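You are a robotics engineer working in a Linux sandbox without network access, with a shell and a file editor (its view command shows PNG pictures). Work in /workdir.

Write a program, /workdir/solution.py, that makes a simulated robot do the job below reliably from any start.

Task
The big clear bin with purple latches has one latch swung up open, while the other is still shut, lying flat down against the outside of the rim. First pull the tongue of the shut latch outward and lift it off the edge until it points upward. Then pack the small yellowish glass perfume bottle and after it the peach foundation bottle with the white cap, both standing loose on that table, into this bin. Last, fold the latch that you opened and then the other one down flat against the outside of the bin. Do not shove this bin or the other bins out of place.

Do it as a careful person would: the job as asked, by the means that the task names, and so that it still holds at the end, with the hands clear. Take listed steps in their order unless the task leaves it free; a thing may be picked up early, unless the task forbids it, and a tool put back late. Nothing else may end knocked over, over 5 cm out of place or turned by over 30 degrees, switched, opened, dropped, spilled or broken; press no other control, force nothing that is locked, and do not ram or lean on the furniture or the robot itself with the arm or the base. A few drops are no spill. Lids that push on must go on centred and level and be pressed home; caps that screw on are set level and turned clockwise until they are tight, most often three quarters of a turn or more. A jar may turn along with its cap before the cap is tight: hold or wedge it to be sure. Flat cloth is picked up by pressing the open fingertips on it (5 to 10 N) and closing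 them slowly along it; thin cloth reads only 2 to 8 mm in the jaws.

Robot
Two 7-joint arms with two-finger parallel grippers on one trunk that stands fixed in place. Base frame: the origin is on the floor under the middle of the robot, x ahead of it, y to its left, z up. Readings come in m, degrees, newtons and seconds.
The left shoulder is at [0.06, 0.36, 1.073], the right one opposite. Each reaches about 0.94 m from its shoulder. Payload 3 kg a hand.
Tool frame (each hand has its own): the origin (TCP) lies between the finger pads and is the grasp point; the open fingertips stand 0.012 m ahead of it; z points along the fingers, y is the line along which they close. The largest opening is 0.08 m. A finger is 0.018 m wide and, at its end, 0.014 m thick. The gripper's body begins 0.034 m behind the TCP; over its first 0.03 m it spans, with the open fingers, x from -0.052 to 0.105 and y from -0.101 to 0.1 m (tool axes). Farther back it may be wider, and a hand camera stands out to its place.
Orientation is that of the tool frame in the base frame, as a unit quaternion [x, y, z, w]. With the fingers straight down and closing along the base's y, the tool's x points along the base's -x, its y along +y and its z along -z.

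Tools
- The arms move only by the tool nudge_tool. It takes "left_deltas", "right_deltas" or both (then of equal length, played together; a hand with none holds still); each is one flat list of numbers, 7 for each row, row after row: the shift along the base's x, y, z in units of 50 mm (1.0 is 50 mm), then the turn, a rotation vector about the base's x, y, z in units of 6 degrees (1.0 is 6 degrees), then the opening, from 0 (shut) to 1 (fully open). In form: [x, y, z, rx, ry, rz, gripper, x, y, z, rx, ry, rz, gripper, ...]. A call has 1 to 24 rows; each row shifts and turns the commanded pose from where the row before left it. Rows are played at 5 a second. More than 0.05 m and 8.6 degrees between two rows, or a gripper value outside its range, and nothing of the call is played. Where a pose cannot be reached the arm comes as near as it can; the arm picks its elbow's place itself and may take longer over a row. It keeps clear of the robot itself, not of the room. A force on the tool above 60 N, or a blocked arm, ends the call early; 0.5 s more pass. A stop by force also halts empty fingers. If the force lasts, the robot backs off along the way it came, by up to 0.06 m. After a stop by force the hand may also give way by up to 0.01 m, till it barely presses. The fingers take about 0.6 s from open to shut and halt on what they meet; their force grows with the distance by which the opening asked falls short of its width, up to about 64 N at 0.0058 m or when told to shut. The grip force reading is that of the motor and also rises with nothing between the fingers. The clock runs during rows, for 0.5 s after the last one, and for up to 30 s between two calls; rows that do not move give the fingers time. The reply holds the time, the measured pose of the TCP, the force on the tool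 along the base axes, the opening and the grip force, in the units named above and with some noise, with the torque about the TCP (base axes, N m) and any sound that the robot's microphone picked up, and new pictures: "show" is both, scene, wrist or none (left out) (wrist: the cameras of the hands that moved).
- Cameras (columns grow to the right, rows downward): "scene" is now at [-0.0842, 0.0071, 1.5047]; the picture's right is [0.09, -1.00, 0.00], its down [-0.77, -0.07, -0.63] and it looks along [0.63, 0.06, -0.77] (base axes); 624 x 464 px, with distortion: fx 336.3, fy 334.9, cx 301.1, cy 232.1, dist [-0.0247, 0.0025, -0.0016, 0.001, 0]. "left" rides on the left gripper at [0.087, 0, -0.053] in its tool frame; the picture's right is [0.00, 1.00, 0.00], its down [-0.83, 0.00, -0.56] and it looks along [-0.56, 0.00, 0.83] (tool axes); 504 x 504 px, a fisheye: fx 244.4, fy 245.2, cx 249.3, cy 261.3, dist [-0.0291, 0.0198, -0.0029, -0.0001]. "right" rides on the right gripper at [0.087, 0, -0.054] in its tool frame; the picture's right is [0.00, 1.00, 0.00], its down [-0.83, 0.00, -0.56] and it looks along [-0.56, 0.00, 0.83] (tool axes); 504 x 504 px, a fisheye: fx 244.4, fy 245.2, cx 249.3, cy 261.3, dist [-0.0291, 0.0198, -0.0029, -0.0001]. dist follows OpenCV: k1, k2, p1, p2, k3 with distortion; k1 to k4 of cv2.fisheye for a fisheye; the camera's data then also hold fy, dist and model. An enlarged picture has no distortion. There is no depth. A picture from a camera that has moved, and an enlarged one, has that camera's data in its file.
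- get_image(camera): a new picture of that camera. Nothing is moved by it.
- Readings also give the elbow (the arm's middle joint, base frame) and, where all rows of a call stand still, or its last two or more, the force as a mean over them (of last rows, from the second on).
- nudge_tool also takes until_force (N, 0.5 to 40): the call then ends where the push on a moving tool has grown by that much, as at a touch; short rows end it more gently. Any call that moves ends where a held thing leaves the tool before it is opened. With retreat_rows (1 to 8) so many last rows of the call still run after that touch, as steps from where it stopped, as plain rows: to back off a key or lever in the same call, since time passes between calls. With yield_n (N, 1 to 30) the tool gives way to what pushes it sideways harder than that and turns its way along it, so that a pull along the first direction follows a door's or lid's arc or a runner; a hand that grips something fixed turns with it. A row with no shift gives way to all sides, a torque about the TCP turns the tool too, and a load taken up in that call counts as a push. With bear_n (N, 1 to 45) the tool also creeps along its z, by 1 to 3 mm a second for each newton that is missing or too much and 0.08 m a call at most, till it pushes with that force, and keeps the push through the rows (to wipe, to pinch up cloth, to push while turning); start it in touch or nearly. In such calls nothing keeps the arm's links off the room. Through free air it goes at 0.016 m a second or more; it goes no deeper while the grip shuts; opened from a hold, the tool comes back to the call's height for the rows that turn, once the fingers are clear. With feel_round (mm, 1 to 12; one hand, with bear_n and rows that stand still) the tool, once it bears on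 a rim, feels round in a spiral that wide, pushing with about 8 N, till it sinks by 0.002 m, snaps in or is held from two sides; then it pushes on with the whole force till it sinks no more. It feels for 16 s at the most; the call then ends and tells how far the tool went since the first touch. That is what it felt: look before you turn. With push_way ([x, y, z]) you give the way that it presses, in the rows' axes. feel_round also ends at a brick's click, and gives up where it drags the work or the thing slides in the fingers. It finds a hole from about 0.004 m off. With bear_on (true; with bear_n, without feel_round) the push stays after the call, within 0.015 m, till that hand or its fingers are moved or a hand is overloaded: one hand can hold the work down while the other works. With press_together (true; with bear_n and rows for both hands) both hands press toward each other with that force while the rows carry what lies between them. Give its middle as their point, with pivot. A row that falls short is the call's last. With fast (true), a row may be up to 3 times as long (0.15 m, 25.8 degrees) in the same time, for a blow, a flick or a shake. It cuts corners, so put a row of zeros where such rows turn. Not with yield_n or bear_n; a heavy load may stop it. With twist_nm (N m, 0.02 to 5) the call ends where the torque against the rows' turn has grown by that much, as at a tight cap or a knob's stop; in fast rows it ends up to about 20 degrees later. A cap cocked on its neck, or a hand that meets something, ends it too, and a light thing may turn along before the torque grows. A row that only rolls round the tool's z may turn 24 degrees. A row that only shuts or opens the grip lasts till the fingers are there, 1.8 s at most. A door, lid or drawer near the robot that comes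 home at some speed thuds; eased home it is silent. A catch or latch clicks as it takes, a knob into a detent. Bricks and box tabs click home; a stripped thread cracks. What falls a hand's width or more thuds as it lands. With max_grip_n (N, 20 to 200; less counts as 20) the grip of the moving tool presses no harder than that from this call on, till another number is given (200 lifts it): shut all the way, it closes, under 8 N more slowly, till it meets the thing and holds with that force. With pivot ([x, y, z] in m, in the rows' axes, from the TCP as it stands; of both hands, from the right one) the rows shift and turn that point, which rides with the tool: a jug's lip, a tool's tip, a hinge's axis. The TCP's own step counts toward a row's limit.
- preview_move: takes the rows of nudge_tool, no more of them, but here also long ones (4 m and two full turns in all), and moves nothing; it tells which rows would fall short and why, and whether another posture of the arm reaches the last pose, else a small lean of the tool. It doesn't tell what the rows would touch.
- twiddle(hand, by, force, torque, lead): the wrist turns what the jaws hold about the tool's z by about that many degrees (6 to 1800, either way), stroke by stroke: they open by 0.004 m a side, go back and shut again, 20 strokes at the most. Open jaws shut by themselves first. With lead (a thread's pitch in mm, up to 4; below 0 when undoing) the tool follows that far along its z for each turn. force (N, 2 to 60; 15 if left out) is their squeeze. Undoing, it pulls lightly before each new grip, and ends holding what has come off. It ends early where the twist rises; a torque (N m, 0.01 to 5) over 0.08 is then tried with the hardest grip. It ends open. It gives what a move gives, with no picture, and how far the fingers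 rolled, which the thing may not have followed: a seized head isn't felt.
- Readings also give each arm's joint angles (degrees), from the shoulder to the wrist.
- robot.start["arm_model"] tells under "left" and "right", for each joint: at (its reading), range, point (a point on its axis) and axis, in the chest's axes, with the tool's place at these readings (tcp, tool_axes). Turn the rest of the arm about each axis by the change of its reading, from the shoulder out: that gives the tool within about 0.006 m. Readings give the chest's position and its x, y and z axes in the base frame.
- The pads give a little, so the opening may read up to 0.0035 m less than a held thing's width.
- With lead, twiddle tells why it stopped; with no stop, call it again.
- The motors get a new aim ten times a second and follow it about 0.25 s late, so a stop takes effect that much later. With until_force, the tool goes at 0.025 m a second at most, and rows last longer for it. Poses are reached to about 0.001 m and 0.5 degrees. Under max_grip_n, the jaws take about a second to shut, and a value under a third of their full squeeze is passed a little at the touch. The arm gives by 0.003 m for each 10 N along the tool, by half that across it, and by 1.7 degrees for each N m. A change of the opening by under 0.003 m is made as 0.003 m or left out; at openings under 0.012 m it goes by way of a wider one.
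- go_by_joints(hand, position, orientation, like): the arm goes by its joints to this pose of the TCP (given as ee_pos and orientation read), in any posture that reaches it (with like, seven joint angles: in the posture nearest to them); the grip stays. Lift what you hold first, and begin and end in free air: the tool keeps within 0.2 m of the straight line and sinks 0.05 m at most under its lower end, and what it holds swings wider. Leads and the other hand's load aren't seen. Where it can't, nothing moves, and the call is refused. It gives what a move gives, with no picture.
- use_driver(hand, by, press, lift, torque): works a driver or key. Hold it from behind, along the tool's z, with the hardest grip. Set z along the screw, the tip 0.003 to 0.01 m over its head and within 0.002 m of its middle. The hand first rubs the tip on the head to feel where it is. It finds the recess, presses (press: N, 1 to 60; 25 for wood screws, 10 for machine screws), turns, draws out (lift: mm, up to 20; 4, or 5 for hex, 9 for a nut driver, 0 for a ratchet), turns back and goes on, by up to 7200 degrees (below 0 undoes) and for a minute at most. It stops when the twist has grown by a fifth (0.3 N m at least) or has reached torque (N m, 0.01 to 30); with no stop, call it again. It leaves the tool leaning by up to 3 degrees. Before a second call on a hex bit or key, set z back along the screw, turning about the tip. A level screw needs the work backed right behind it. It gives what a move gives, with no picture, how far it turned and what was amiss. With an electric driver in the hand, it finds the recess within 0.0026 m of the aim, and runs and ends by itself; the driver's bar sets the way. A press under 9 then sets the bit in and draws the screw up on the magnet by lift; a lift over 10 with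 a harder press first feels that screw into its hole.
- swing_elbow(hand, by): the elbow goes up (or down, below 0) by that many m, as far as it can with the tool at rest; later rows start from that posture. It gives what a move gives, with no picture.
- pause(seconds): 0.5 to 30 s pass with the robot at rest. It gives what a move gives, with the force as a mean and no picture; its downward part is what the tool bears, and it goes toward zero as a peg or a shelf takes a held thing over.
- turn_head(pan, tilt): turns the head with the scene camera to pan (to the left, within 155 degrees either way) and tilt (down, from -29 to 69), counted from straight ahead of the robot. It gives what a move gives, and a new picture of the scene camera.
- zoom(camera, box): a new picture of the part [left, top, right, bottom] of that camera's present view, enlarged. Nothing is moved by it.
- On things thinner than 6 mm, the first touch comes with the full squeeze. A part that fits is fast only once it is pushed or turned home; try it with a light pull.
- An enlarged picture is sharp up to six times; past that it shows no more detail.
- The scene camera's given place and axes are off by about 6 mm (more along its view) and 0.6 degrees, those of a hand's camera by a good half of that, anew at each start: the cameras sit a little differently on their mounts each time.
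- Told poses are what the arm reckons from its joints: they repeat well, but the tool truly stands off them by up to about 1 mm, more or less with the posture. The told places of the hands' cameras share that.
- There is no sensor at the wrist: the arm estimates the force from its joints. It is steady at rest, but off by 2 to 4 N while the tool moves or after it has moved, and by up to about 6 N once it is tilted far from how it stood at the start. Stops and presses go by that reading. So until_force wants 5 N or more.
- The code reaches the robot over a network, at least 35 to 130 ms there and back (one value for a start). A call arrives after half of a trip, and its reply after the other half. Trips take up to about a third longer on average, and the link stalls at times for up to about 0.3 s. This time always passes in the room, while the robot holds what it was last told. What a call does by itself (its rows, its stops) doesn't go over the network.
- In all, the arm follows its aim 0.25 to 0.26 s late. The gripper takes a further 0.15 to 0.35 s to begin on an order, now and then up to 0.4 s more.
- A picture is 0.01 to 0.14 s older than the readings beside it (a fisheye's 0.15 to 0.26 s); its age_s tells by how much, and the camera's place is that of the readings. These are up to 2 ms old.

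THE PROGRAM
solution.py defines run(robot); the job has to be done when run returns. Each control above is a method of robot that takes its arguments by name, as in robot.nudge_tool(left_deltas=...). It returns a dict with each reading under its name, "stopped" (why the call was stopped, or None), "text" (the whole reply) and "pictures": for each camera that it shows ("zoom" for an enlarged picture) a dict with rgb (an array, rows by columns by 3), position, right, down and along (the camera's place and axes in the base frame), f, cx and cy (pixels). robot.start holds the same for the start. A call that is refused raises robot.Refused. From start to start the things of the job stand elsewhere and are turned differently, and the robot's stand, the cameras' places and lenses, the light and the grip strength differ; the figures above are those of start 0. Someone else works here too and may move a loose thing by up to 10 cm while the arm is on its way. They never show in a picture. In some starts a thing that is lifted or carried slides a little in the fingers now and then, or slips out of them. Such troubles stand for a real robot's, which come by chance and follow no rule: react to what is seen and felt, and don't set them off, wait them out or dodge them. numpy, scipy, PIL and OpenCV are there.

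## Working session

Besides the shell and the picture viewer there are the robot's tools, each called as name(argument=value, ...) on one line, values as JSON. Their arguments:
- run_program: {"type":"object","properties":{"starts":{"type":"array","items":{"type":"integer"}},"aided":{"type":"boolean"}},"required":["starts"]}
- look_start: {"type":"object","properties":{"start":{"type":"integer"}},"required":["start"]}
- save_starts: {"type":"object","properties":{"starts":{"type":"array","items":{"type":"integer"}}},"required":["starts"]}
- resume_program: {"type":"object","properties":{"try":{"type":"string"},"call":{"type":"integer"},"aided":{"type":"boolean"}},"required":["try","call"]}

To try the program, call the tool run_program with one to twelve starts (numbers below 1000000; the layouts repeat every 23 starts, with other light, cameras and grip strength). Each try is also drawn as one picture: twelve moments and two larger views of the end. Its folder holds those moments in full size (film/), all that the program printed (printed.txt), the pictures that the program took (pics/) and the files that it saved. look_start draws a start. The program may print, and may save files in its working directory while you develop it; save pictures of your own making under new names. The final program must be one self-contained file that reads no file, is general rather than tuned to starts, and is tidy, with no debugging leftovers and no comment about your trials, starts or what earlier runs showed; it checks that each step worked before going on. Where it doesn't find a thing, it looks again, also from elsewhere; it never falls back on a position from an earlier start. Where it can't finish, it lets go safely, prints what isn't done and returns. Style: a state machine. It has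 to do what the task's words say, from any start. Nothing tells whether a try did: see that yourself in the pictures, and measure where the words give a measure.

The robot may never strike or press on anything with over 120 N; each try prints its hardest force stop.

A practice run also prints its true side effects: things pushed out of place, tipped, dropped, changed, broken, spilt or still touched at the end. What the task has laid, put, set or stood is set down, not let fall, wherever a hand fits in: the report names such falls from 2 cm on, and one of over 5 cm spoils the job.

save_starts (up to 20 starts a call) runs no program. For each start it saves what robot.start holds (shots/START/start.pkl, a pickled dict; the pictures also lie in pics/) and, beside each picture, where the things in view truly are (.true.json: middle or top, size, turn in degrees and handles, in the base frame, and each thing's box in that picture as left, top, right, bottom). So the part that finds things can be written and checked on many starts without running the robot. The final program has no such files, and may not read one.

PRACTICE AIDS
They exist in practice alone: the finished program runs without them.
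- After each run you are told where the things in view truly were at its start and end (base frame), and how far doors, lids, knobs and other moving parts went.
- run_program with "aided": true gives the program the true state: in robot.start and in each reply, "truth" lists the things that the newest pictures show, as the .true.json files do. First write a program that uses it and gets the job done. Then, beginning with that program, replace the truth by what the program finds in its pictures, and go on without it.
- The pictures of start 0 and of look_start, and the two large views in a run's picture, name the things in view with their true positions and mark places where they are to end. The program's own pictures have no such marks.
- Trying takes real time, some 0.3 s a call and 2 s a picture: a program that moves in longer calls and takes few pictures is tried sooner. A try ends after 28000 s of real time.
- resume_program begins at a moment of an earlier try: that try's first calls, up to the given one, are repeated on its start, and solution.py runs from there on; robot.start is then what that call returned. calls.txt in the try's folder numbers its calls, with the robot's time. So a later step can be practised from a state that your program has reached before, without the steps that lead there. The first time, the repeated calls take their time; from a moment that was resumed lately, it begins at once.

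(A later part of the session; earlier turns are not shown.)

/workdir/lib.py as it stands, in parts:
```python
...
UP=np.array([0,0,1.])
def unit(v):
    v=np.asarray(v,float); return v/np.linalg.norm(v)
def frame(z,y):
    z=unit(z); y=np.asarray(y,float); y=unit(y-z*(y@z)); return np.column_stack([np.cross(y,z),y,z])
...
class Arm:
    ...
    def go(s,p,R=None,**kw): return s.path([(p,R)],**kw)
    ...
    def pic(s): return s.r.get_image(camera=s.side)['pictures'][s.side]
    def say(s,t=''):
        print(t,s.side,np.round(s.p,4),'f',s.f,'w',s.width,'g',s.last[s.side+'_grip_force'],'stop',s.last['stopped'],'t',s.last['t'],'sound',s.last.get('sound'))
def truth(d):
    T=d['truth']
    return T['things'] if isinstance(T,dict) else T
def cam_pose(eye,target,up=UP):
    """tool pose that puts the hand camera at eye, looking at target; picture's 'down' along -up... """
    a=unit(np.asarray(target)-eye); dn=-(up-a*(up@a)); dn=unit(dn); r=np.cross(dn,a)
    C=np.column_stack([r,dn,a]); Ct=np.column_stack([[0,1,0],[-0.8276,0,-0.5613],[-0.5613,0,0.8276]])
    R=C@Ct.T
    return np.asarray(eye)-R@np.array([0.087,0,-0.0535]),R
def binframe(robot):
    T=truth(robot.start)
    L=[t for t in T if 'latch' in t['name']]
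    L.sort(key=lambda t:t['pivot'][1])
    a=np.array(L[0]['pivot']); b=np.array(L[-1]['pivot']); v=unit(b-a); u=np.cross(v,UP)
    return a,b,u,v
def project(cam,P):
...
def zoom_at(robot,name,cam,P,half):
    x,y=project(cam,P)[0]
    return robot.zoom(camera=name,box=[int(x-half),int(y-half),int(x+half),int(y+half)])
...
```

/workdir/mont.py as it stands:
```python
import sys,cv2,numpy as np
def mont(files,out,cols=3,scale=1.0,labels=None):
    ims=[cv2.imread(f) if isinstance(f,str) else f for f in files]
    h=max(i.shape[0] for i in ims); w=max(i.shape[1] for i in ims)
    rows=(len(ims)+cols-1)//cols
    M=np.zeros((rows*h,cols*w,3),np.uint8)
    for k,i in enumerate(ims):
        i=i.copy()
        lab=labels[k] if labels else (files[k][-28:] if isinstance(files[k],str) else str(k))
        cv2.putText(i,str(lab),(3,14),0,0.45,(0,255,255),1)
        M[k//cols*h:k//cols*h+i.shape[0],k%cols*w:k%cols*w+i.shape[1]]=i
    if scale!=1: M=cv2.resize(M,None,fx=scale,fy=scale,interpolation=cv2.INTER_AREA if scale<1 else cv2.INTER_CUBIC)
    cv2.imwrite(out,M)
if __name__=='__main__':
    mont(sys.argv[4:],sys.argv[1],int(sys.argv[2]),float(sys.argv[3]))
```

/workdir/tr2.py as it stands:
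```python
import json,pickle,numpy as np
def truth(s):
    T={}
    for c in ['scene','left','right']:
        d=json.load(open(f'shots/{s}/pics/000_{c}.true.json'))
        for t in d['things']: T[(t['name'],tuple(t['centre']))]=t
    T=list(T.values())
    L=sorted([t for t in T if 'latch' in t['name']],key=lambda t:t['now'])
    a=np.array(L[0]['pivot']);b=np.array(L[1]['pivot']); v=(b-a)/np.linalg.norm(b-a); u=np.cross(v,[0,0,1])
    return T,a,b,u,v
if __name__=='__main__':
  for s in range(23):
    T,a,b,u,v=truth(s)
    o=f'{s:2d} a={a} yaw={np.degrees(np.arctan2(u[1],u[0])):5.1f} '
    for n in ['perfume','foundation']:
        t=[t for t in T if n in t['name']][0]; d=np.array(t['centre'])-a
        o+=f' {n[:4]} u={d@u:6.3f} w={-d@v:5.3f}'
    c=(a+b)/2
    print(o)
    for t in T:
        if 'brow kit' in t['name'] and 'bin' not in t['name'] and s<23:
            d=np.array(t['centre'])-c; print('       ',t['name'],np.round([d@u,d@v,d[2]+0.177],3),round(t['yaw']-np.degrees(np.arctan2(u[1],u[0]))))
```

run_program(starts=[3], aided=true)

```text
start 3: the program ran to its end; ended at 40 s after 52 calls; force stops 0; side effects: none; picture: runs/007_start3/film.png
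truly, at the start (base frame, m): purple bin latch middle [0.719, 0.103, 0.901], turned to 0.0 degrees (shut 0.0, open 180.0); slim perfume bottle middle [0.655, -0.178, 0.778], turned -2.0 degrees; brow kit bin middle [0.719, 0.291, 0.823], turned 0.0 degrees; peach foundation bottle middle [0.648, -0.33, 0.792], turned -46.0 degrees; purple bin latch middle [0.72, 0.479, 0.918], turned to 180.0 degrees (shut 0.0, open 180.0)
truly, at the end (base frame, m): purple bin latch middle [0.719, 0.097, 0.904], turned to 48.2 degrees (shut 0.0, open 180.0); slim perfume bottle middle [0.655, -0.178, 0.778], turned -2.0 degrees; brow kit bin middle [0.719, 0.291, 0.823], turned 0.0 degrees; peach foundation bottle middle [0.648, -0.33, 0.792], turned -46.0 degrees; purple bin latch middle [0.72, 0.487, 0.914], turned to 117.4 degrees (shut 0.0, open 180.0); navy brow kit middle [0.751, 0.197, 0.815], turned 108.0 degrees; mascara bag middle [0.773, 0.206, 0.791], turned 90.0 degrees; mascara bag middle [0.667, 0.208, 0.791], turned 87.0 degrees; blush lip balm middle [0.902, 0.153, 0.826], turned -5.0 degrees; silver mascara middle [0.895, 0.463, 0.853], turned 19.0 degrees; blush lip balm middle [0.928, 0.124, 0.826], turned 164.0 degrees; mascara bag middle [0.774, 0.208, 0.755], turned 91.0 degrees; mascara bag middle [0.665, 0.209, 0.755], turned 89.0 degrees; black mascara middle [0.889, 0.548, 0.831], turned -142.0 degrees; lip balm bag middle [0.936, 0.126, 0.796], turned 2.0 degrees; peach lip balm middle [0.881, 0.147, 0.746], turned 0.0 degrees
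truly, parts that move: purple bin latch turns from 0 (shut) to 180 (open) degrees: 0 at the start, 0 to 48.2 on the way, 48.2 at the end; purple bin latch turns from 0 (shut) to 180 (open) degrees: 180 at the start, 117.4 to 180 on the way, 117.4 at the end; purple bin latch turns from 0 (shut) to 180 (open) degrees: -0 at the start, -0 to -0 on the way, -0 at the end; purple bin latch turns from 0 (shut) to 180 (open) degrees: 180 at the start, 180 to 180 on the way, 180 at the end; purple bin latch turns from 0 (shut) to 180 (open) degrees: 3.2 at the start, 3.2 to 36.6 on the way, 36.6 at the end; purple bin latch turns from 0 (shut) to 180 (open) degrees: 8.9 at the start, 8.9 to 8.9 on the way, 8.9 at the end; purple bin latch turns from 0 (shut) to 180 (open) degrees: 45.9 at the start, 45.9 to 45.9 on the way, 45.9 at the end
[15.06142468  3.        ] 28.925533932104695 [-0.  -1.2 -6.5]
 right [0.7192 0.102  0.9039] f [-1.4  1.8  0.8] w 0.0439 g 0.2 stop None t 6.2 sound None
 right [0.7193 0.1018 0.9031] f [-2.6  1.6  1.6] w 0.0284 g 35.7 stop None t 8.0 sound None
[(-0.0, [0.719, 0.104, 0.91]), (180.0, [0.72, 0.48, 0.91])]
5 29.9 0.0287 [0.5 0.2 0.2] [-1.9  2.5  0.5] [0.4, 0.02, -0.08] [(3.2, [0.719, 0.104, 0.911]), (180.0, [0.72, 0.48, 0.91])] None []
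10 30.8 0.0297 [ 0.2 -0.2  0.3] [ 0.7  2.9 -1.8] [-0.15, 0.13, 0.03] [(8.9, [0.719, 0.103, 0.911]), (180.0, [0.72, 0.479, 0.91])] None []
15 31.7 0.0304 [0.7 0.  0.2] [-1.  -1.6 -2.2] [0.3, -0.03, 0.02] [(12.7, [0.719, 0.104, 0.911]), (180.0, [0.72, 0.48, 0.91])] None []
20 32.5 0.031 [0.2 0.6 0.1] [ 0.3  0.9 -2.2] [0.09, 0.09, 0.16] [(17.7, [0.719, 0.104, 0.911]), (180.0, [0.72, 0.48, 0.91])] None []
30 34.0 0.032 [0.7 0.1 0.1] [-0.9  0.4 -3.2] [0.14, 0.09, -0.03] [(27.1, [0.719, 0.104, 0.911]), (180.0, [0.72, 0.48, 0.91])] None []
40 35.2 0.033 [ 0.4  0.4 -0.1] [ 0.1  1.3 -3. ] [0.03, 0.26, 0.12] [(36.6, [0.719, 0.104, 0.911]), (180.0, [0.72, 0.48, 0.91])] None []
50 36.1 0.034 [ 0.6 -0.1 -0.3] [ 0.2 -0.1 -4.5] [0.21, 0.12, 0.0] [(45.9, [0.718, 0.103, 0.911]), (180.0, [0.72, 0.479, 0.91])] None []
[(48.2, [0.719, 0.103, 0.91]), (180.0, [0.72, 0.479, 0.91])]
[(48.2, [0.719, 0.103, 0.91]), (180.0, [0.72, 0.479, 0.91])]
 left [0.7197 0.4589 0.9331] f [0.2 0.8 0.5] w 0.0 g 27.9 stop None t 27.3 sound None
-16 [ 0.9 -0.2  0. ] [(48.2, [0.719, 0.103, 0.91]), (180.0, [0.72, 0.479, 0.91])] []
-14 [ 0.5 -1.6 -0.7] [(48.2, [0.719, 0.103, 0.91]), (176.7, [0.72, 0.479, 0.91])] []
-12 [ 0.6 -1.9 -0.8] [(48.2, [0.719, 0.103, 0.91]), (167.0, [0.72, 0.479, 0.91])] []
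-9 [ 0.6 -1.6 -1. ] [(48.2, [0.719, 0.103, 0.91]), (149.8, [0.72, 0.479, 0.91])] []
-6 [ 0.1 -1.4 -0.6] [(48.2, [0.719, 0.103, 0.91]), (140.9, [0.72, 0.479, 0.91])] []
-3 [ 0.2 -1.5 -0.5] [(48.2, [0.719, 0.103, 0.91]), (130.6, [0.72, 0.479, 0.91])] []
0 [ 0.1 -2.2  0.3] [(48.2, [0.719, 0.103, 0.91]), (124.6, [0.72, 0.479, 0.91])] []
4 [-0.5 -1.8  0.1] [(48.2, [0.719, 0.103, 0.91]), (117.5, [0.72, 0.479, 0.91])] []
```

```bash
cd /workdir; ls runs/007_start3/pics/*.png | grep -v 000_ | tr '\n' ' '; python3 mont.py v/a.png 3 1 $(ls runs/007_start3/pics/*.png | grep -v 000_ | sed -n '1p;2p;3p;4p;18p;21p')
```

```text
runs/007_start3/pics/003_right.png runs/007_start3/pics/006_right.png runs/007_start3/pics/007_zoom.png runs/007_start3/pics/009_zoom.png runs/007_start3/pics/011_right.png runs/007_start3/pics/012_zoom.png runs/007_start3/pics/014_right.png runs/007_start3/pics/015_zoom.png runs/007_start3/pics/018_right.png runs/007_start3/pics/019_zoom.png runs/007_start3/pics/021_right.png runs/007_start3/pics/022_zoom.png runs/007_start3/pics/024_right.png runs/007_start3/pics/026_zoom.png runs/007_start3/pics/028_right.png runs/007_start3/pics/029_zoom.png runs/007_start3/pics/031_right.png runs/007_start3/pics/032_zoom.png runs/007_start3/pics/035_zoom.png runs/007_start3/pics/037_right.png runs/007_start3/pics/042_left.png runs/007_start3/pics/044_left.png runs/007_start3/pics/046_left.png runs/007_start3/pics/049_left.png runs/007_start3/pics/051_left.png runs/007_start3/pics/053_left.png runs/007_start3/pics/055_left.png runs/007_start3/pics/058_left.png 
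```

View /workdir/v/a.png

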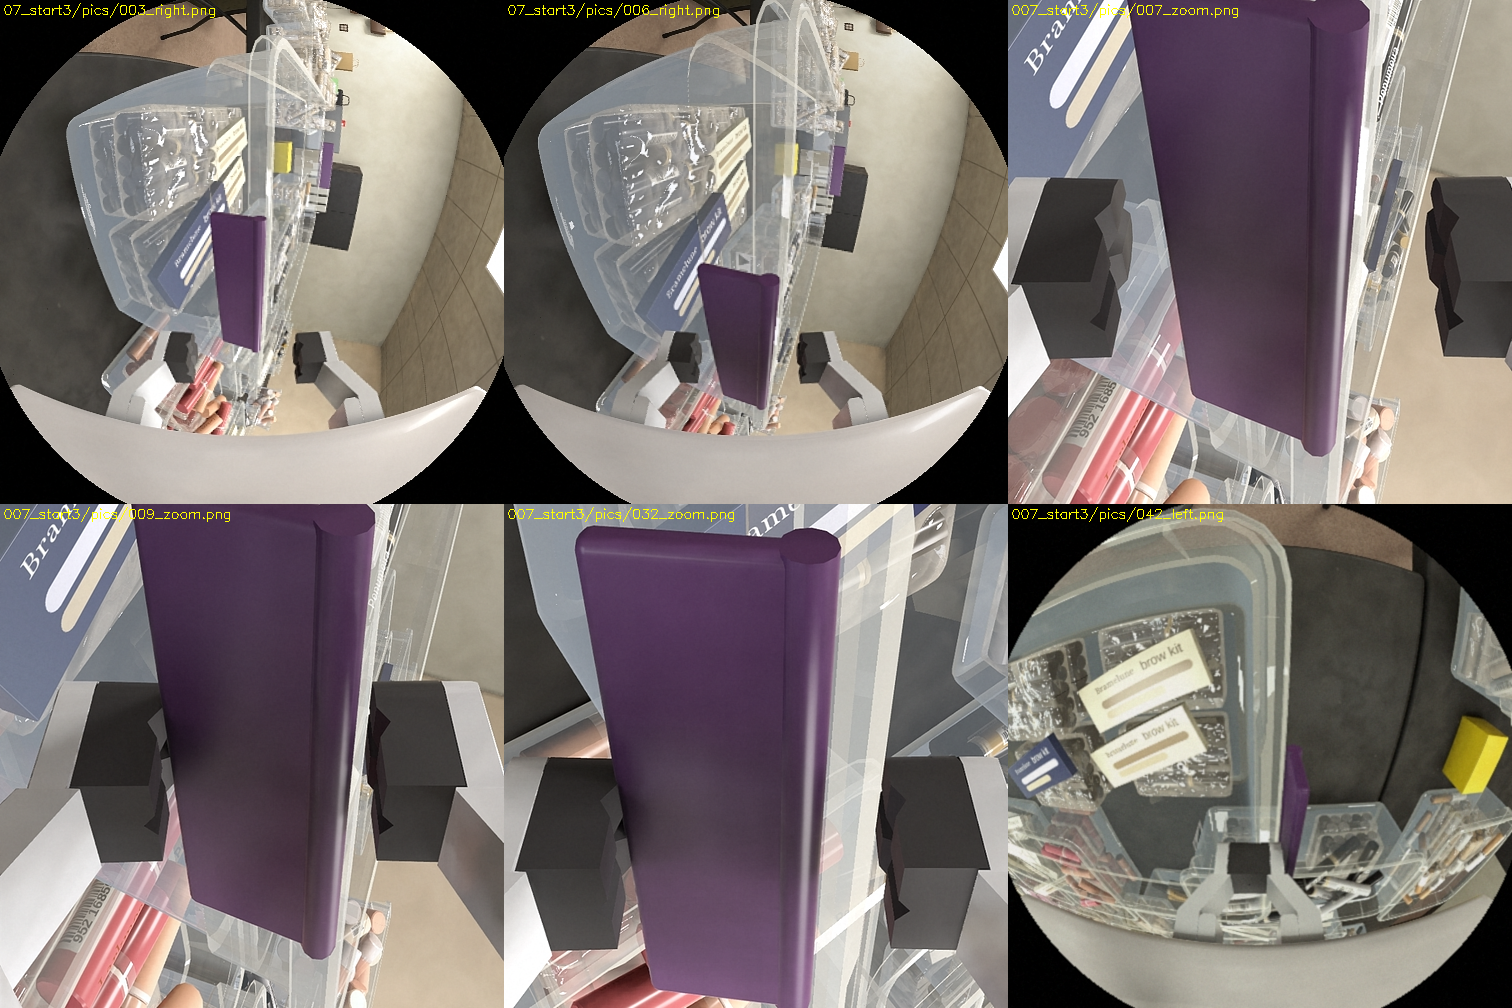

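```bash
cd /workdir; cat > ortho.py <<'E'
from lib import *
from tr2 import truth as tr
from mont import mont
import pickle,sys
ims=[]
for s in [0,1,2,5,8,13,15,18,19,20,21,22]:
    T,a,b,u,v=tr(s); st=pickle.load(open(f'shots/{s}/start.pkl','rb')); cam=st['pictures']['right']
    U,V=np.meshgrid(np.arange(0.4,-0.35,-0.002),np.arange(0.2,-0.8,-0.002),indexing='ij')
    P=a+U[...,None]*u+V[...,None]*v-0.177*UP
    q=project(cam,P.reshape(-1,3)).reshape(*U.shape,2).astype(np.float32)
    im=cv2.remap(cam['rgb'],q[...,0],q[...,1],cv2.INTER_CUBIC)[...,::-1]
    ims.append(im)
mont(ims,'v/a.png',3,1,[0,1,2,5,8,13,15,18,19,20,21,22])
E
python3 ortho.py
```

```text
(no output)
```

View /workdir/v/a.png

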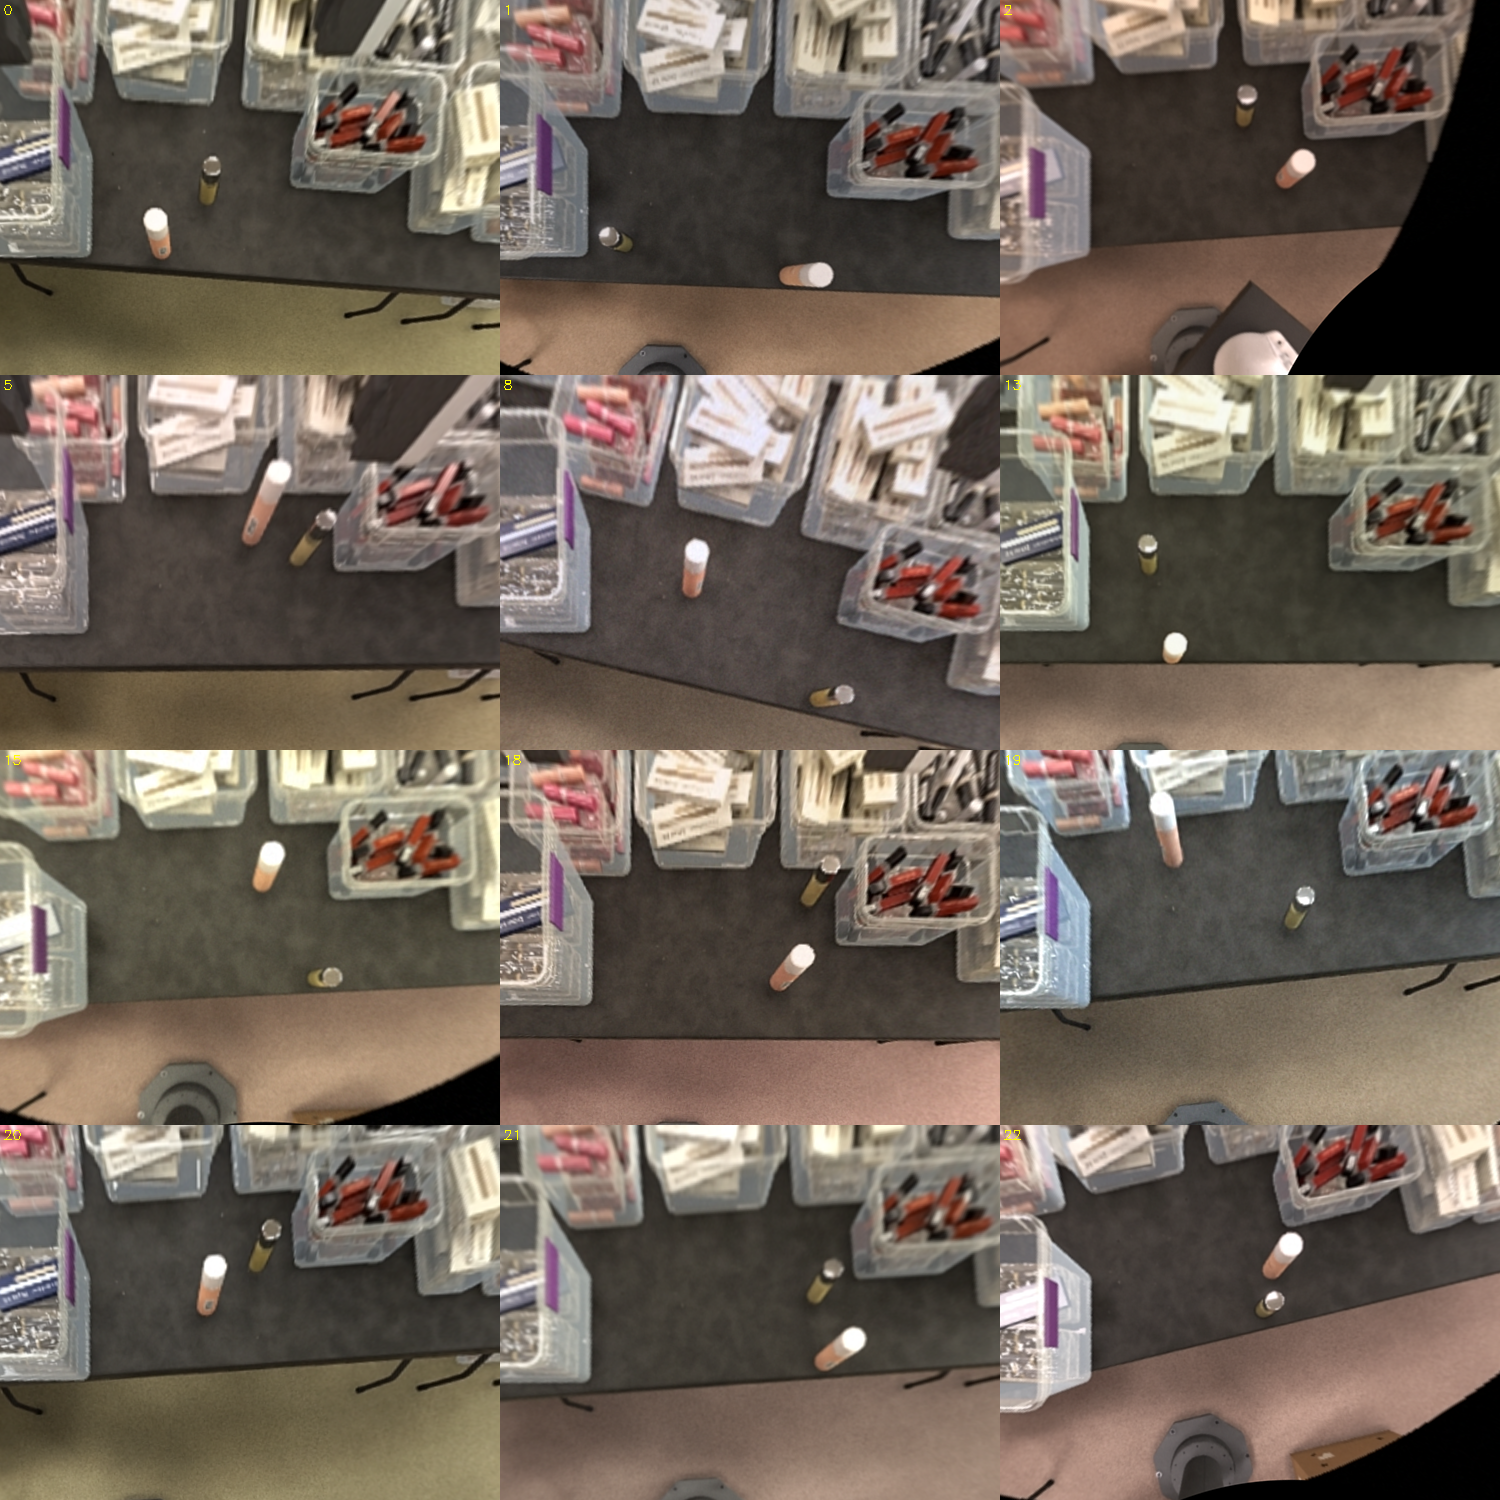

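```bash
cd /workdir; cat > e6.py <<'E'
def run(robot):
    a,b,u,v=binframe(robot)
    Rr=Arm(robot,'right'); Ll=Arm(robot,'left')
    T=truth(robot.start)
    tab=a[2]-0.177
    # left camera looks level toward -y
    eye=np.array([0.5,0.2,1.15]); tg=np.array([0.5,-0.2,1.15])
    p,Q=cam_pose(eye,tg,up=-UP)
    Ll.go(p,Q); Ll.say()
    Rr.go(np.array([0.5,-0.2,1.15+0.034]),frame(-UP,[0,1,0])); Rr.say()
    Rr.go(np.array([0.5,-0.2,1.15-0.034]),frame(-UP,[0,1,0]),hold=2); Rr.say()
    cam=Ll.pic(); zoom_at(robot,'left',cam,tg+[0,0,0.08],110)
    Rr.go(Rr.cp,frame(-UP,[1,0,0]),hold=2); Rr.say()
    zoom_at(robot,'left',cam,tg+[0,0,0.08],110)
    zoom_at(robot,'left',cam,tg+[0,0,-0.01],45)
    Ll.go(np.array([0.45,0.35,1.2]),frame(-UP,[0,1,0]))
    Rr.go(Rr.cp,frame(-UP,[0,1,0]))
    for n in ['perfume','foundation']:
        c=np.array([t for t in T if n in t['name']][0]['centre'])
        p,Q=cam_pose(c+[-0.2,0,0.06],c+[0,0,0.0],up=-UP)
        Rr.go(p,Q,hold=2); Rr.say(); cam=Rr.pic(); zoom_at(robot,'right',cam,c,80)
    p,Q=cam_pose([0.45,-0.25,tab+0.11],[0.9,-0.25,tab+0.11],up=-UP)
    Rr.go(p,Q,hold=2); Rr.say(); cam=Rr.pic(); d=zoom_at(robot,'right',cam,[0.9,-0.15,tab+0.11],130)
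    print(d['truth'])
E
cat lib.py e6.py > solution.py
```

```text
(no output)
```

run_program(starts=[3], aided=true)

```text
start 3: the program ran to its end; ended at 24 s after 19 calls; force stops 0; side effects: none; picture: runs/008_start3/film.png
truly, at the start (base frame, m): purple bin latch middle [0.719, 0.103, 0.901], turned to 0.0 degrees (shut 0.0, open 180.0); slim perfume bottle middle [0.655, -0.178, 0.778], turned -2.0 degrees; brow kit bin middle [0.719, 0.291, 0.823], turned 0.0 degrees; peach foundation bottle middle [0.648, -0.33, 0.792], turned -46.0 degrees; purple bin latch middle [0.72, 0.479, 0.918], turned to 180.0 degrees (shut 0.0, open 180.0)
truly, at the end (base frame, m): purple bin latch middle [0.719, 0.103, 0.901], turned to 0.0 degrees (shut 0.0, open 180.0); slim perfume bottle middle [0.655, -0.178, 0.778], turned -2.0 degrees; brow kit bin middle [0.719, 0.291, 0.823], turned 0.0 degrees; peach foundation bottle middle [0.648, -0.33, 0.792], turned -46.0 degrees; purple bin latch middle [0.72, 0.479, 0.918], turned to 180.0 degrees (shut 0.0, open 180.0); brick lipstick middle [0.762, -0.401, 0.807], turned 85.0 degrees; brick lipstick middle [0.766, -0.384, 0.774], turned -8.0 degrees; brick lipstick middle [0.789, -0.407, 0.822], turned 19.0 degrees; brick lipstick middle [0.787, -0.368, 0.744], turned -90.0 degrees; brick lipstick middle [0.798, -0.384, 0.759], turned -166.0 degrees; brick lipstick middle [0.817, -0.393, 0.801], turned 19.0 degrees; brick lipstick middle [0.749, -0.491, 0.818], turned 2.0 degrees; brick lipstick middle [0.794, -0.445, 0.807], turned 19.0 degrees; lipstick bin middle [0.785, -0.45, 0.787], turned 0.0 degrees; lipstick bag middle [0.79, -0.45, 0.784], turned -4.0 degrees; brick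 lipstick middle [0.792, -0.464, 0.823], turned 22.0 degrees
truly, parts that move: purple bin latch turns from 0 (shut) to 180 (open) degrees: 0 at the start, 0 to 0 on the way, 0 at the end; purple bin latch turns from 0 (shut) to 180 (open) degrees: 180 at the start, 180 to 180 on the way, 180 at the end
23.7 sound None
[{'name': 'purple bin latch', 'centre': [0.719, 0.103, 0.901], 'handles': [[0.719, 0.103, 0.89]], 'moves': 'turns', 'axis': [-1.0, 0.0, 0.0], 'pivot': [0.719, 0.103, 0.91], 'now': 0.0, 'shut_open': [0.0, 180.0]}, {'name': 'slim perfume bottle', 'centre': [0.655, -0.178, 0.778], 'size': [0.037, 0.037, 0.09], 'yaw': -2.0, 'tilt': 0, 'foot_top_z': [0.733, 0.823]}, {'name': 'brow kit bin', 'centre': [0.719, 0.291, 0.823], 'size': [0.257, 0.37, 0.18], 'yaw': 0.0, 'tilt': 0, 'foot_top_z': [0.733, 0.913]}, {'name': 'peach foundation bottle', 'centre': [0.648, -0.33, 0.792], 'size': [0.035, 0.035, 0.118], 'yaw': -46.0, 'tilt': 0, 'foot_top_z': [0.733, 0.851]}, {'name': 'purple bin latch', 'centre': [0.72, 0.479, 0.918], 'handles': [[0.72, 0.479, 0.93]], 'moves': 'turns', 'axis': [1.0, 0.0, 0.0], 'pivot': [0.72, 0.479, 0.91], 'now': 180.0, 'shut_open': [0.0, 180.0]}, {'name': 'brick lipstick', 'centre': [0.762, -0.401, 0.807], 'size': [0.015, 0.015, 0.088], 'yaw': 85.0, 'tilt': 90, 'foot_top_z': [0.8, 0.815]}, {'name': 'brick lipstick', 'centre': [0.766, -0.384, 0.774], 'size': [0.015, 0.015, 0.088], 'yaw': -8.0, 'tilt': 135, 'foot_top_z': [0.737, 0.811]}, {'name': 'brick lipstick', 'centre': [0.789, -0.407, 0.822], 'size': [0.015, 0.015, 0.088], 'yaw': 19.0, 'tilt': 90, 'foot_top_z': [0.815, 0.83]}, {'name': 'brick lipstick', 'centre': [0.787, -0.368, 0.744], 'size': [0.015, 0.015, 0.088], 'yaw': -90.0, 'tilt': 90, 'foot_top_z': [0.737, 0.752]}, {'name': 'brick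 lipstick', 'centre': [0.798, -0.384, 0.759], 'size': [0.015, 0.015, 0.088], 'yaw': -166.0, 'tilt': 70, 'foot_top_z': [0.737, 0.782]}, {'name': 'brick lipstick', 'centre': [0.817, -0.393, 0.801], 'size': [0.015, 0.015, 0.088], 'yaw': 19.0, 'tilt': 52, 'foot_top_z': [0.766, 0.836]}, {'name': 'brick lipstick', 'centre': [0.749, -0.491, 0.818], 'size': [0.015, 0.015, 0.088], 'yaw': 2.0, 'tilt': 103, 'foot_top_z': [0.8, 0.837]}, {'name': 'brick lipstick', 'centre': [0.794, -0.445, 0.807], 'size': [0.015, 0.015, 0.088], 'yaw': 19.0, 'tilt': 90, 'foot_top_z': [0.8, 0.815]}, {'name': 'lipstick bin', 'centre': [0.785, -0.45, 0.787], 'size': [0.143, 0.212, 0.108], 'yaw': 0.0, 'tilt': 0, 'foot_top_z': [0.733, 0.841]}, {'name': 'lipstick bag', 'centre': [0.79, -0.45, 0.784], 'size': [0.096, 0.099, 0.032], 'yaw': -4.0, 'tilt': 0, 'foot_top_z': [0.768, 0.8]}, {'name': 'brick lipstick', 'centre': [0.792, -0.464, 0.823], 'size': [0.015, 0.015, 0.088], 'yaw': 22.0, 'tilt': 90, 'foot_top_z': [0.815, 0.831]}]
```

```bash
cd /workdir; ls runs/008_start3/pics/*zoom.png; cat runs/008_start3/printed.txt | cut -c1-150 | head -8; cat > g.py <<'E'
from lib import *
from mont import mont
import json,glob
fs=sorted(glob.glob('runs/008_start3/pics/*zoom.png'))
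ims=[]
def grid(f,O,e1,e2,r1,r2,st,lab=1):
    cam=json.load(open(f[:-3]+'json')); im=cv2.imread(f)
    U,V=np.meshgrid(np.linspace(*r1,600),np.linspace(*r2,600))
    P=np.array(O)+U[...,None]*np.array(e1)+V[...,None]*np.array(e2)
    q=project(cam,P.reshape(-1,3)).reshape(600,600,2).astype(np.float32)
    o=cv2.remap(im,q[...,0],q[...,1],cv2.INTER_CUBIC)
    for t in np.arange(-0.4,0.4,st):
        x=int((t-r1[0])/(r1[1]-r1[0])*599); y=int((t-r2[0])/(r2[1]-r2[0])*599)
        o[::4,x:x+1]=(0,255,0) if 0<=x<600 else o[::4,x:x+1]
        if 0<=y<600: o[y,::4]=(0,255,0); cv2.putText(o,str(round(t*1000)),(0,y),0,0.4,(0,0,255))
        cv2.putText(o,str(round(t*1000)),(x,595),0,0.35,(0,0,255))
    return o
O=[0.5,-0.2,1.116]
ims.append(grid(fs[0],O,[-1,0,0],[0,0,1],(-0.16,0.16),(0.29,-0.03),0.02))
ims.append(grid(fs[1],O,[-1,0,0],[0,0,1],(-0.16,0.16),(0.29,-0.03),0.02))
ims.append(grid(fs[2],O,[-1,0,0],[0,0,1],(-0.06,0.06),(0.09,-0.03),0.01))
ims.append(grid(fs[3],[0.655,-0.178,0.733],[0,-1,0],[0,0,1],(-0.065,0.065),(0.12,-0.01),0.01))
ims.append(grid(fs[4],[0.648,-0.33,0.733],[0,-1,0],[0,0,1],(-0.07,0.07),(0.13,-0.01),0.01))
ims.append(grid(fs[5],[0.87,-0.15,0.733],[0,-1,0],[0,0,1],(-0.25,0.25),(0.35,-0.15),0.04))
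mont(ims,'v/a.png',3)
E
python3 g.py
```

```text
runs/008_start3/pics/006_zoom.png
runs/008_start3/pics/008_zoom.png
runs/008_start3/pics/009_zoom.png
runs/008_start3/pics/016_zoom.png
runs/008_start3/pics/019_zoom.png
runs/008_start3/pics/022_zoom.png
 left [0.4998 0.1068 1.1928] f [ 1.  -1.2 -2.9] w 0.0799 g 0.2 stop None t 3.3 sound None
 right [ 0.5002 -0.1998  1.1841] f [1.4 0.1 1.6] w 0.0799 g 0.0 stop None t 4.7 sound None
 right [ 0.5    -0.1999  1.116 ] f [-0.1  0.6  0.6] w 0.0799 g 0.0 stop None t 6.1 sound None
 right [ 0.5   -0.2    1.116] f [1.6 0.4 0.5] w 0.0799 g 0.1 stop None t 9.7 sound None
 right [ 0.5562 -0.1783  0.8516] f [ 0.  -0.9  1.1] w 0.0799 g 0.1 stop None t 19.9 sound None
 right [ 0.5487 -0.3301  0.8656] f [-0.3 -0.5  0.6] w 0.0799 g 0.0 stop None t 21.9 sound None
 right [ 0.543  -0.2504  0.8855] f [-1.  -1.4  0.5] w 0.0799 g 0.0 stop None t 23.7 sound None
[{'name': 'purple bin latch', 'centre': [0.719, 0.103, 0.901], 'handles': [[0.719, 0.103, 0.89]], 'moves': 'turns', 'axis': [-1.0, 0.0, 0.0], 'pivot':
```

View /workdir/v/a.png

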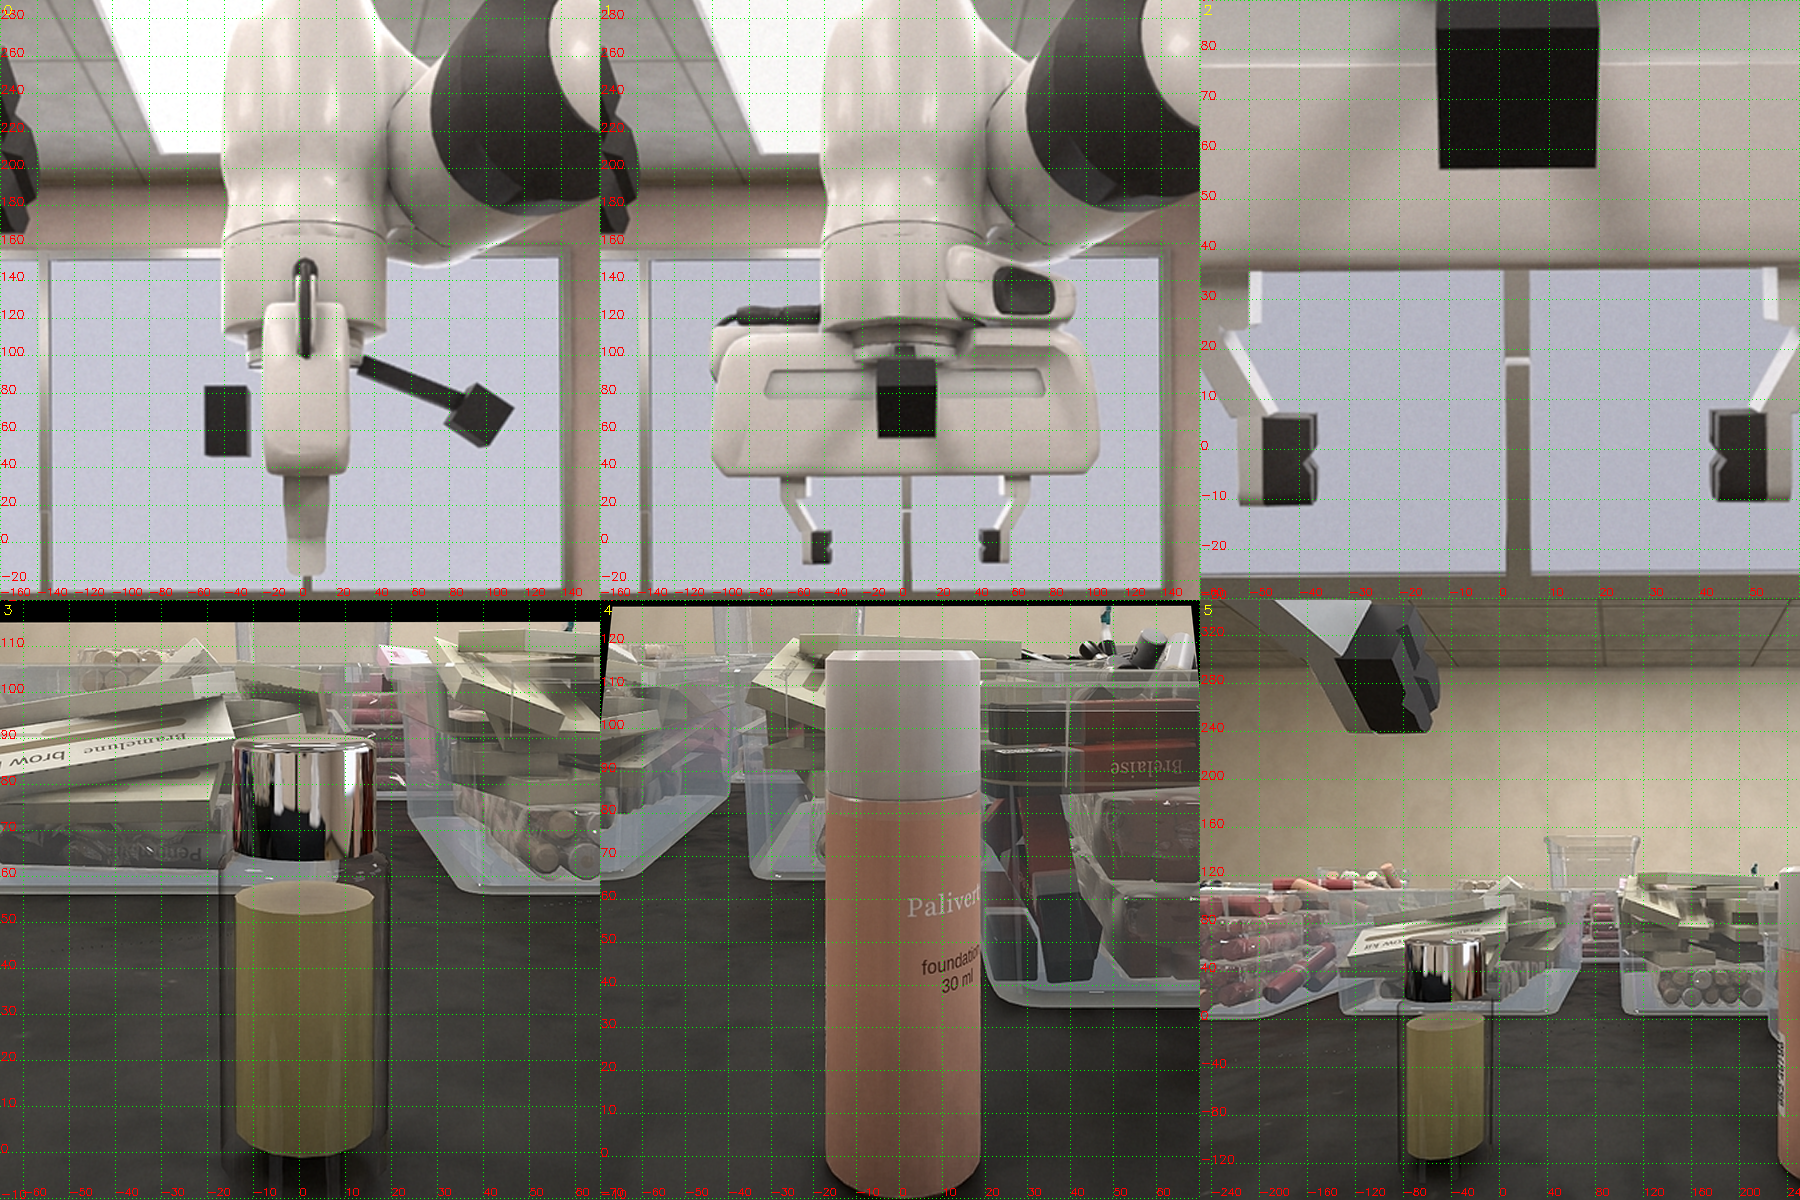

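```bash
cd /workdir; cat > col.py <<'E'
from lib import *
from tr2 import truth as tr
import pickle
np.set_printoptions(precision=2,suppress=True,linewidth=200)
def samp(cam,P):
    q=project(cam,P); H,W=cam['rgb'].shape[:2]
    ok=(q[:,0]>0)&(q[:,0]<W-1)&(q[:,1]>0)&(q[:,1]<H-1)
    if not ok.any(): return np.full(3,np.nan)
    q=np.round(q[ok]).astype(int); return np.median(cam['rgb'][q[:,1],q[:,0]].astype(float),axis=0)
def lc(c):
    l=np.log(c+4); return np.array([l[0]-l[1],l[2]-l[1],l[1]])
for s in range(26):
    T,a,b,u,v=tr(s); st=pickle.load(open(f'shots/{s}/start.pkl','rb'))
    for cn in ['right']:
        cam=st['pictures'][cn]; tz=a[2]-0.177
        tab=samp(cam,np.array([a-0.177*UP+i*u-j*v for i in np.linspace(-0.05,0.1,8) for j in np.linspace(0.05,0.35,12)]))
        pf=np.array([t for t in T if 'perfume' in t['name']][0]['centre']); fo=np.array([t for t in T if 'foundation' in t['name']][0]['centre'])
        def near(c):
            n=cam['position']-c; n[2]=0; return unit(n)*0.012
        cp=samp(cam,np.array([[pf[0],pf[1],tz+h]+near(pf) for h in np.linspace(0.01,0.05,9)]))
        cf=samp(cam,np.array([[fo[0],fo[1],tz+h]+near(fo) for h in np.linspace(0.01,0.07,9)]))
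        cw=samp(cam,np.array([[fo[0],fo[1],tz+0.118]])); cs=samp(cam,np.array([[pf[0],pf[1],tz+0.09]]))
        cl=samp(cam,np.array([a-0.01*UP+i*u for i in np.linspace(-0.03,0.03,9)]))
        print(f'{s:2d}',tab,lc(tab),'perf',lc(cp)-lc(tab),'cap',lc(cs)-lc(tab),'foun',lc(cf)-lc(tab),'white',lc(cw)-lc(tab),'latch',lc(cl))
E
python3 col.py
```

```text
 0 [70.  65.5 57.5] [ 0.06 -0.12  4.24] perf [ 0.09 -0.45  0.26] cap [-0.    0.03  0.86] foun [ 0.22 -0.13  0.63] white [-0.05  0.09  1.3 ] latch [0.27 0.2  4.71]
 1 [53. 49. 46.] [ 0.07 -0.06  3.97] perf [ 0.   -0.32  0.51] cap [-0.04  0.04  1.28] foun [ 0.24 -0.2   0.84] white [-0.02  0.04  1.42] latch [0.59 0.67 3.87]
 2 [57. 48. 42.] [ 0.16 -0.12  3.95] perf [ 0.1  -0.34  0.5 ] cap [-0.02  0.04  0.88] foun [ 0.22 -0.05  0.74] white [-0.05  0.07  1.5 ] latch [0.55 0.48 4.2 ]
 3 [70.  67.  61.5] [ 0.04 -0.08  4.26] perf [ 0.08 -0.32  0.37] cap [-0.05  0.1   1.23] foun [ 0.27 -0.17  0.53] white [-0.04  0.1   1.22] latch [0.5  0.58 4.06]
 4 [81. 75. 69.] [ 0.07 -0.08  4.37] perf [ 0.1 -0.4  0.3] cap [ 0.04 -0.02  0.54] foun [ 0.29 -0.1   0.43] white [-0.06  0.08  1.16] latch [0.45 0.41 4.37]
 5 [75.5 66.5 60.5] [ 0.12 -0.09  4.26] perf [ 0.07 -0.27  0.49] cap [-0.    0.03  0.58] foun [ 0.05 -0.07  0.63] white [-0.12  0.07  1.3 ] latch [0.49 0.45 4.13]
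 6 [62. 59. 57.] [ 0.05 -0.03  4.14] perf [ 0.04 -0.33  0.45] cap [-0.02  0.08  1.11] foun [ 0.23 -0.17  0.61] white [-0.02  0.08  1.32] latch [0.5  0.62 3.95]
 7 [58. 56. 52.] [ 0.03 -0.07  4.09] perf [ 0.12 -0.29  0.68] cap [-0.02  0.09  0.75] foun [ 0.31 -0.11  0.77] white [-0.05  0.11  1.39] latch [0.4  0.68 4.29]
 8 [78. 68. 65.] [ 0.13 -0.04  4.28] perf [ 0.12 -0.43  0.39] cap [-0.04  0.02  0.77] foun [ 0.3  -0.16  0.4 ] white [-0.13  0.07  1.24] latch [0.47 0.5  4.5 ]
 9 [76.  68.  65.5] [ 0.11 -0.04  4.28] perf [ 0.08 -0.34  0.56] cap [ 0.01 -0.01  0.55] foun [ 0.26 -0.11  0.64] white [-0.11  0.04  1.28] latch [0.48 0.53 4.48]
10 [60. 59. 53.] [ 0.02 -0.1   4.14] perf [ 0.09 -0.28  0.48] cap [-0.02  0.09  1.23] foun [ 0.12 -0.04  0.69] white [-0.03  0.1   1.26] latch [0.23 0.28 4.65]
11 [62.  59.  50.5] [ 0.05 -0.14  4.14] perf [ 0.07 -0.29  0.39] cap [-0.05  0.11  1.41] foun [ 0.24 -0.13  0.81] white [-0.05  0.11  1.41] latch [0.47 0.42 4.44]
12 [82.  72.  62.5] [ 0.12 -0.13  4.33] perf [ 0.07 -0.35  0.43] cap [-0.01  0.06  0.34] foun [ 0.23 -0.21  0.49] white [-0.07  0.13  1.15] latch [0.54 0.43 3.95]
13 [63. 61. 49.] [ 0.03 -0.2   4.17] perf [ 0.07 -0.35  0.47] cap [0.02 0.03 0.94] foun [ 0.15 -0.07  0.82] white [-0.03  0.17  1.36] latch [0.37 0.31 4.53]
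14 [57.5 53.  49. ] [ 0.08 -0.07  4.04] perf [ 0.08 -0.35  0.54] cap [-0.03  0.08  0.79] foun [ 0.32 -0.12  0.66] white [-0.08  0.09  1.46] latch [0.41 0.57 4.2 ]
15 [85.5 82.  67. ] [ 0.04 -0.19  4.45] perf [ 0.08 -0.31  0.35] cap [ 0.05 -0.03  0.51] foun [ 0.23 -0.17  0.66] white [-0.04  0.19  1.1 ] latch [0.45 0.36 4.14]
16 [64. 65. 61.] [-0.01 -0.06  4.23] perf [ 0.11 -0.44  0.44] cap [0.01 0.04 0.63] foun [ 0.11 -0.09  0.63] white [-0.01  0.07  1.3 ] latch [0.29 0.5  4.62]
17 [79. 76. 69.] [ 0.04 -0.09  4.38] perf [ 0.11 -0.37  0.33] cap [ 0.02 -0.03  0.59] foun [ 0.34 -0.07  0.45] white [-0.04  0.09  1.17] latch [0.51 0.58 4.34]
18 [67. 58. 51.] [ 0.14 -0.12  4.13] perf [ 0.05 -0.37  0.55] cap [-0.02 -0.02  0.88] foun [ 0.26 -0.13  0.57] white [-0.1   0.09  1.38] latch [0.32 0.23 4.72]
19 [79. 79. 74.] [ 0.   -0.06  4.42] perf [ 0.08 -0.33  0.27] cap [-0.02  0.04  0.73] foun [ 0.28 -0.11  0.33] white [0.   0.06 1.13] latch [0.37 0.57 4.55]
20 [68.5 65.  60. ] [ 0.05 -0.08  4.23] perf [ 0.1  -0.47  0.39] cap [ 0.05 -0.08  0.51] foun [ 0.23 -0.15  0.73] white [-0.05  0.08  1.32] latch [0.48 0.49 4.11]
21 [65. 61. 53.] [ 0.06 -0.13  4.17] perf [ 0.08 -0.3   0.54] cap [0.02 0.01 0.68] foun [ 0.25 -0.14  0.77] white [-0.06  0.13  1.38] latch [0.4  0.37 4.62]
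22 [65. 59. 55.] [ 0.09 -0.07  4.14] perf [ 0.05 -0.28  0.39] cap [-0.08  0.06  1.4 ] foun [ 0.25 -0.14  0.68] white [-0.09  0.07  1.41] latch [0.38 0.37 4.58]
23 [76. 77. 65.] [-0.01 -0.16  4.39] perf [ 0.1  -0.33  0.17] cap [ 0.01 -0.    0.72] foun [ 0.16 -0.06  0.57] white [0.01 0.16 1.16] latch [0.23 0.2  4.87]
24 [72. 68. 54.] [ 0.05 -0.22  4.28] perf [ 0.03 -0.26  0.31] cap [0.   0.01 0.63] foun [ 0.29 -0.07  0.57] white [-0.07  0.09  1.26] latch [0.16 0.22 4.23]
25 [52. 47. 48.] [0.09 0.02 3.93] perf [ 0.1  -0.29  0.33] cap [ 0.03 -0.02  0.59] foun [ 0.28 -0.07  0.52] white [0.03 0.03 1.4 ] latch [0.38 0.43 4.39]
```

```bash
cd /workdir; cat > pur.py <<'E'
from lib import *
from mont import mont
import pickle
ims=[];lab=[]
for s,cn in [(0,'scene'),(2,'scene'),(5,'scene'),(4,'scene'),(2,'right'),(5,'right'),(8,'right'),(21,'right'),(5,'left'),(8,'left'),(15,'left'),(22,'left')]:
    st=pickle.load(open(f'shots/{s}/start.pkl','rb')); im=st['pictures'][cn]['rgb']
    l=np.log(cv2.GaussianBlur(im.astype(np.float32),(0,0),0.7)+8)
    rg=l[...,0]-l[...,1]; bg=l[...,2]-l[...,1]
    ok=im.max(2)>30
    rg-=np.median(rg[ok]); bg-=np.median(bg[ok])
    p=np.minimum(rg,bg)
    o=(im[...,::-1]*0.6).astype(np.uint8); o[p>0.15]=(0,160,0); o[p>0.28]=(0,255,255)
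    ims.append(o); lab.append(f'{s}{cn}')
mont(ims,'v/a.png',4,0.75,lab)
E
python3 pur.py
```

```text
(no output)
```

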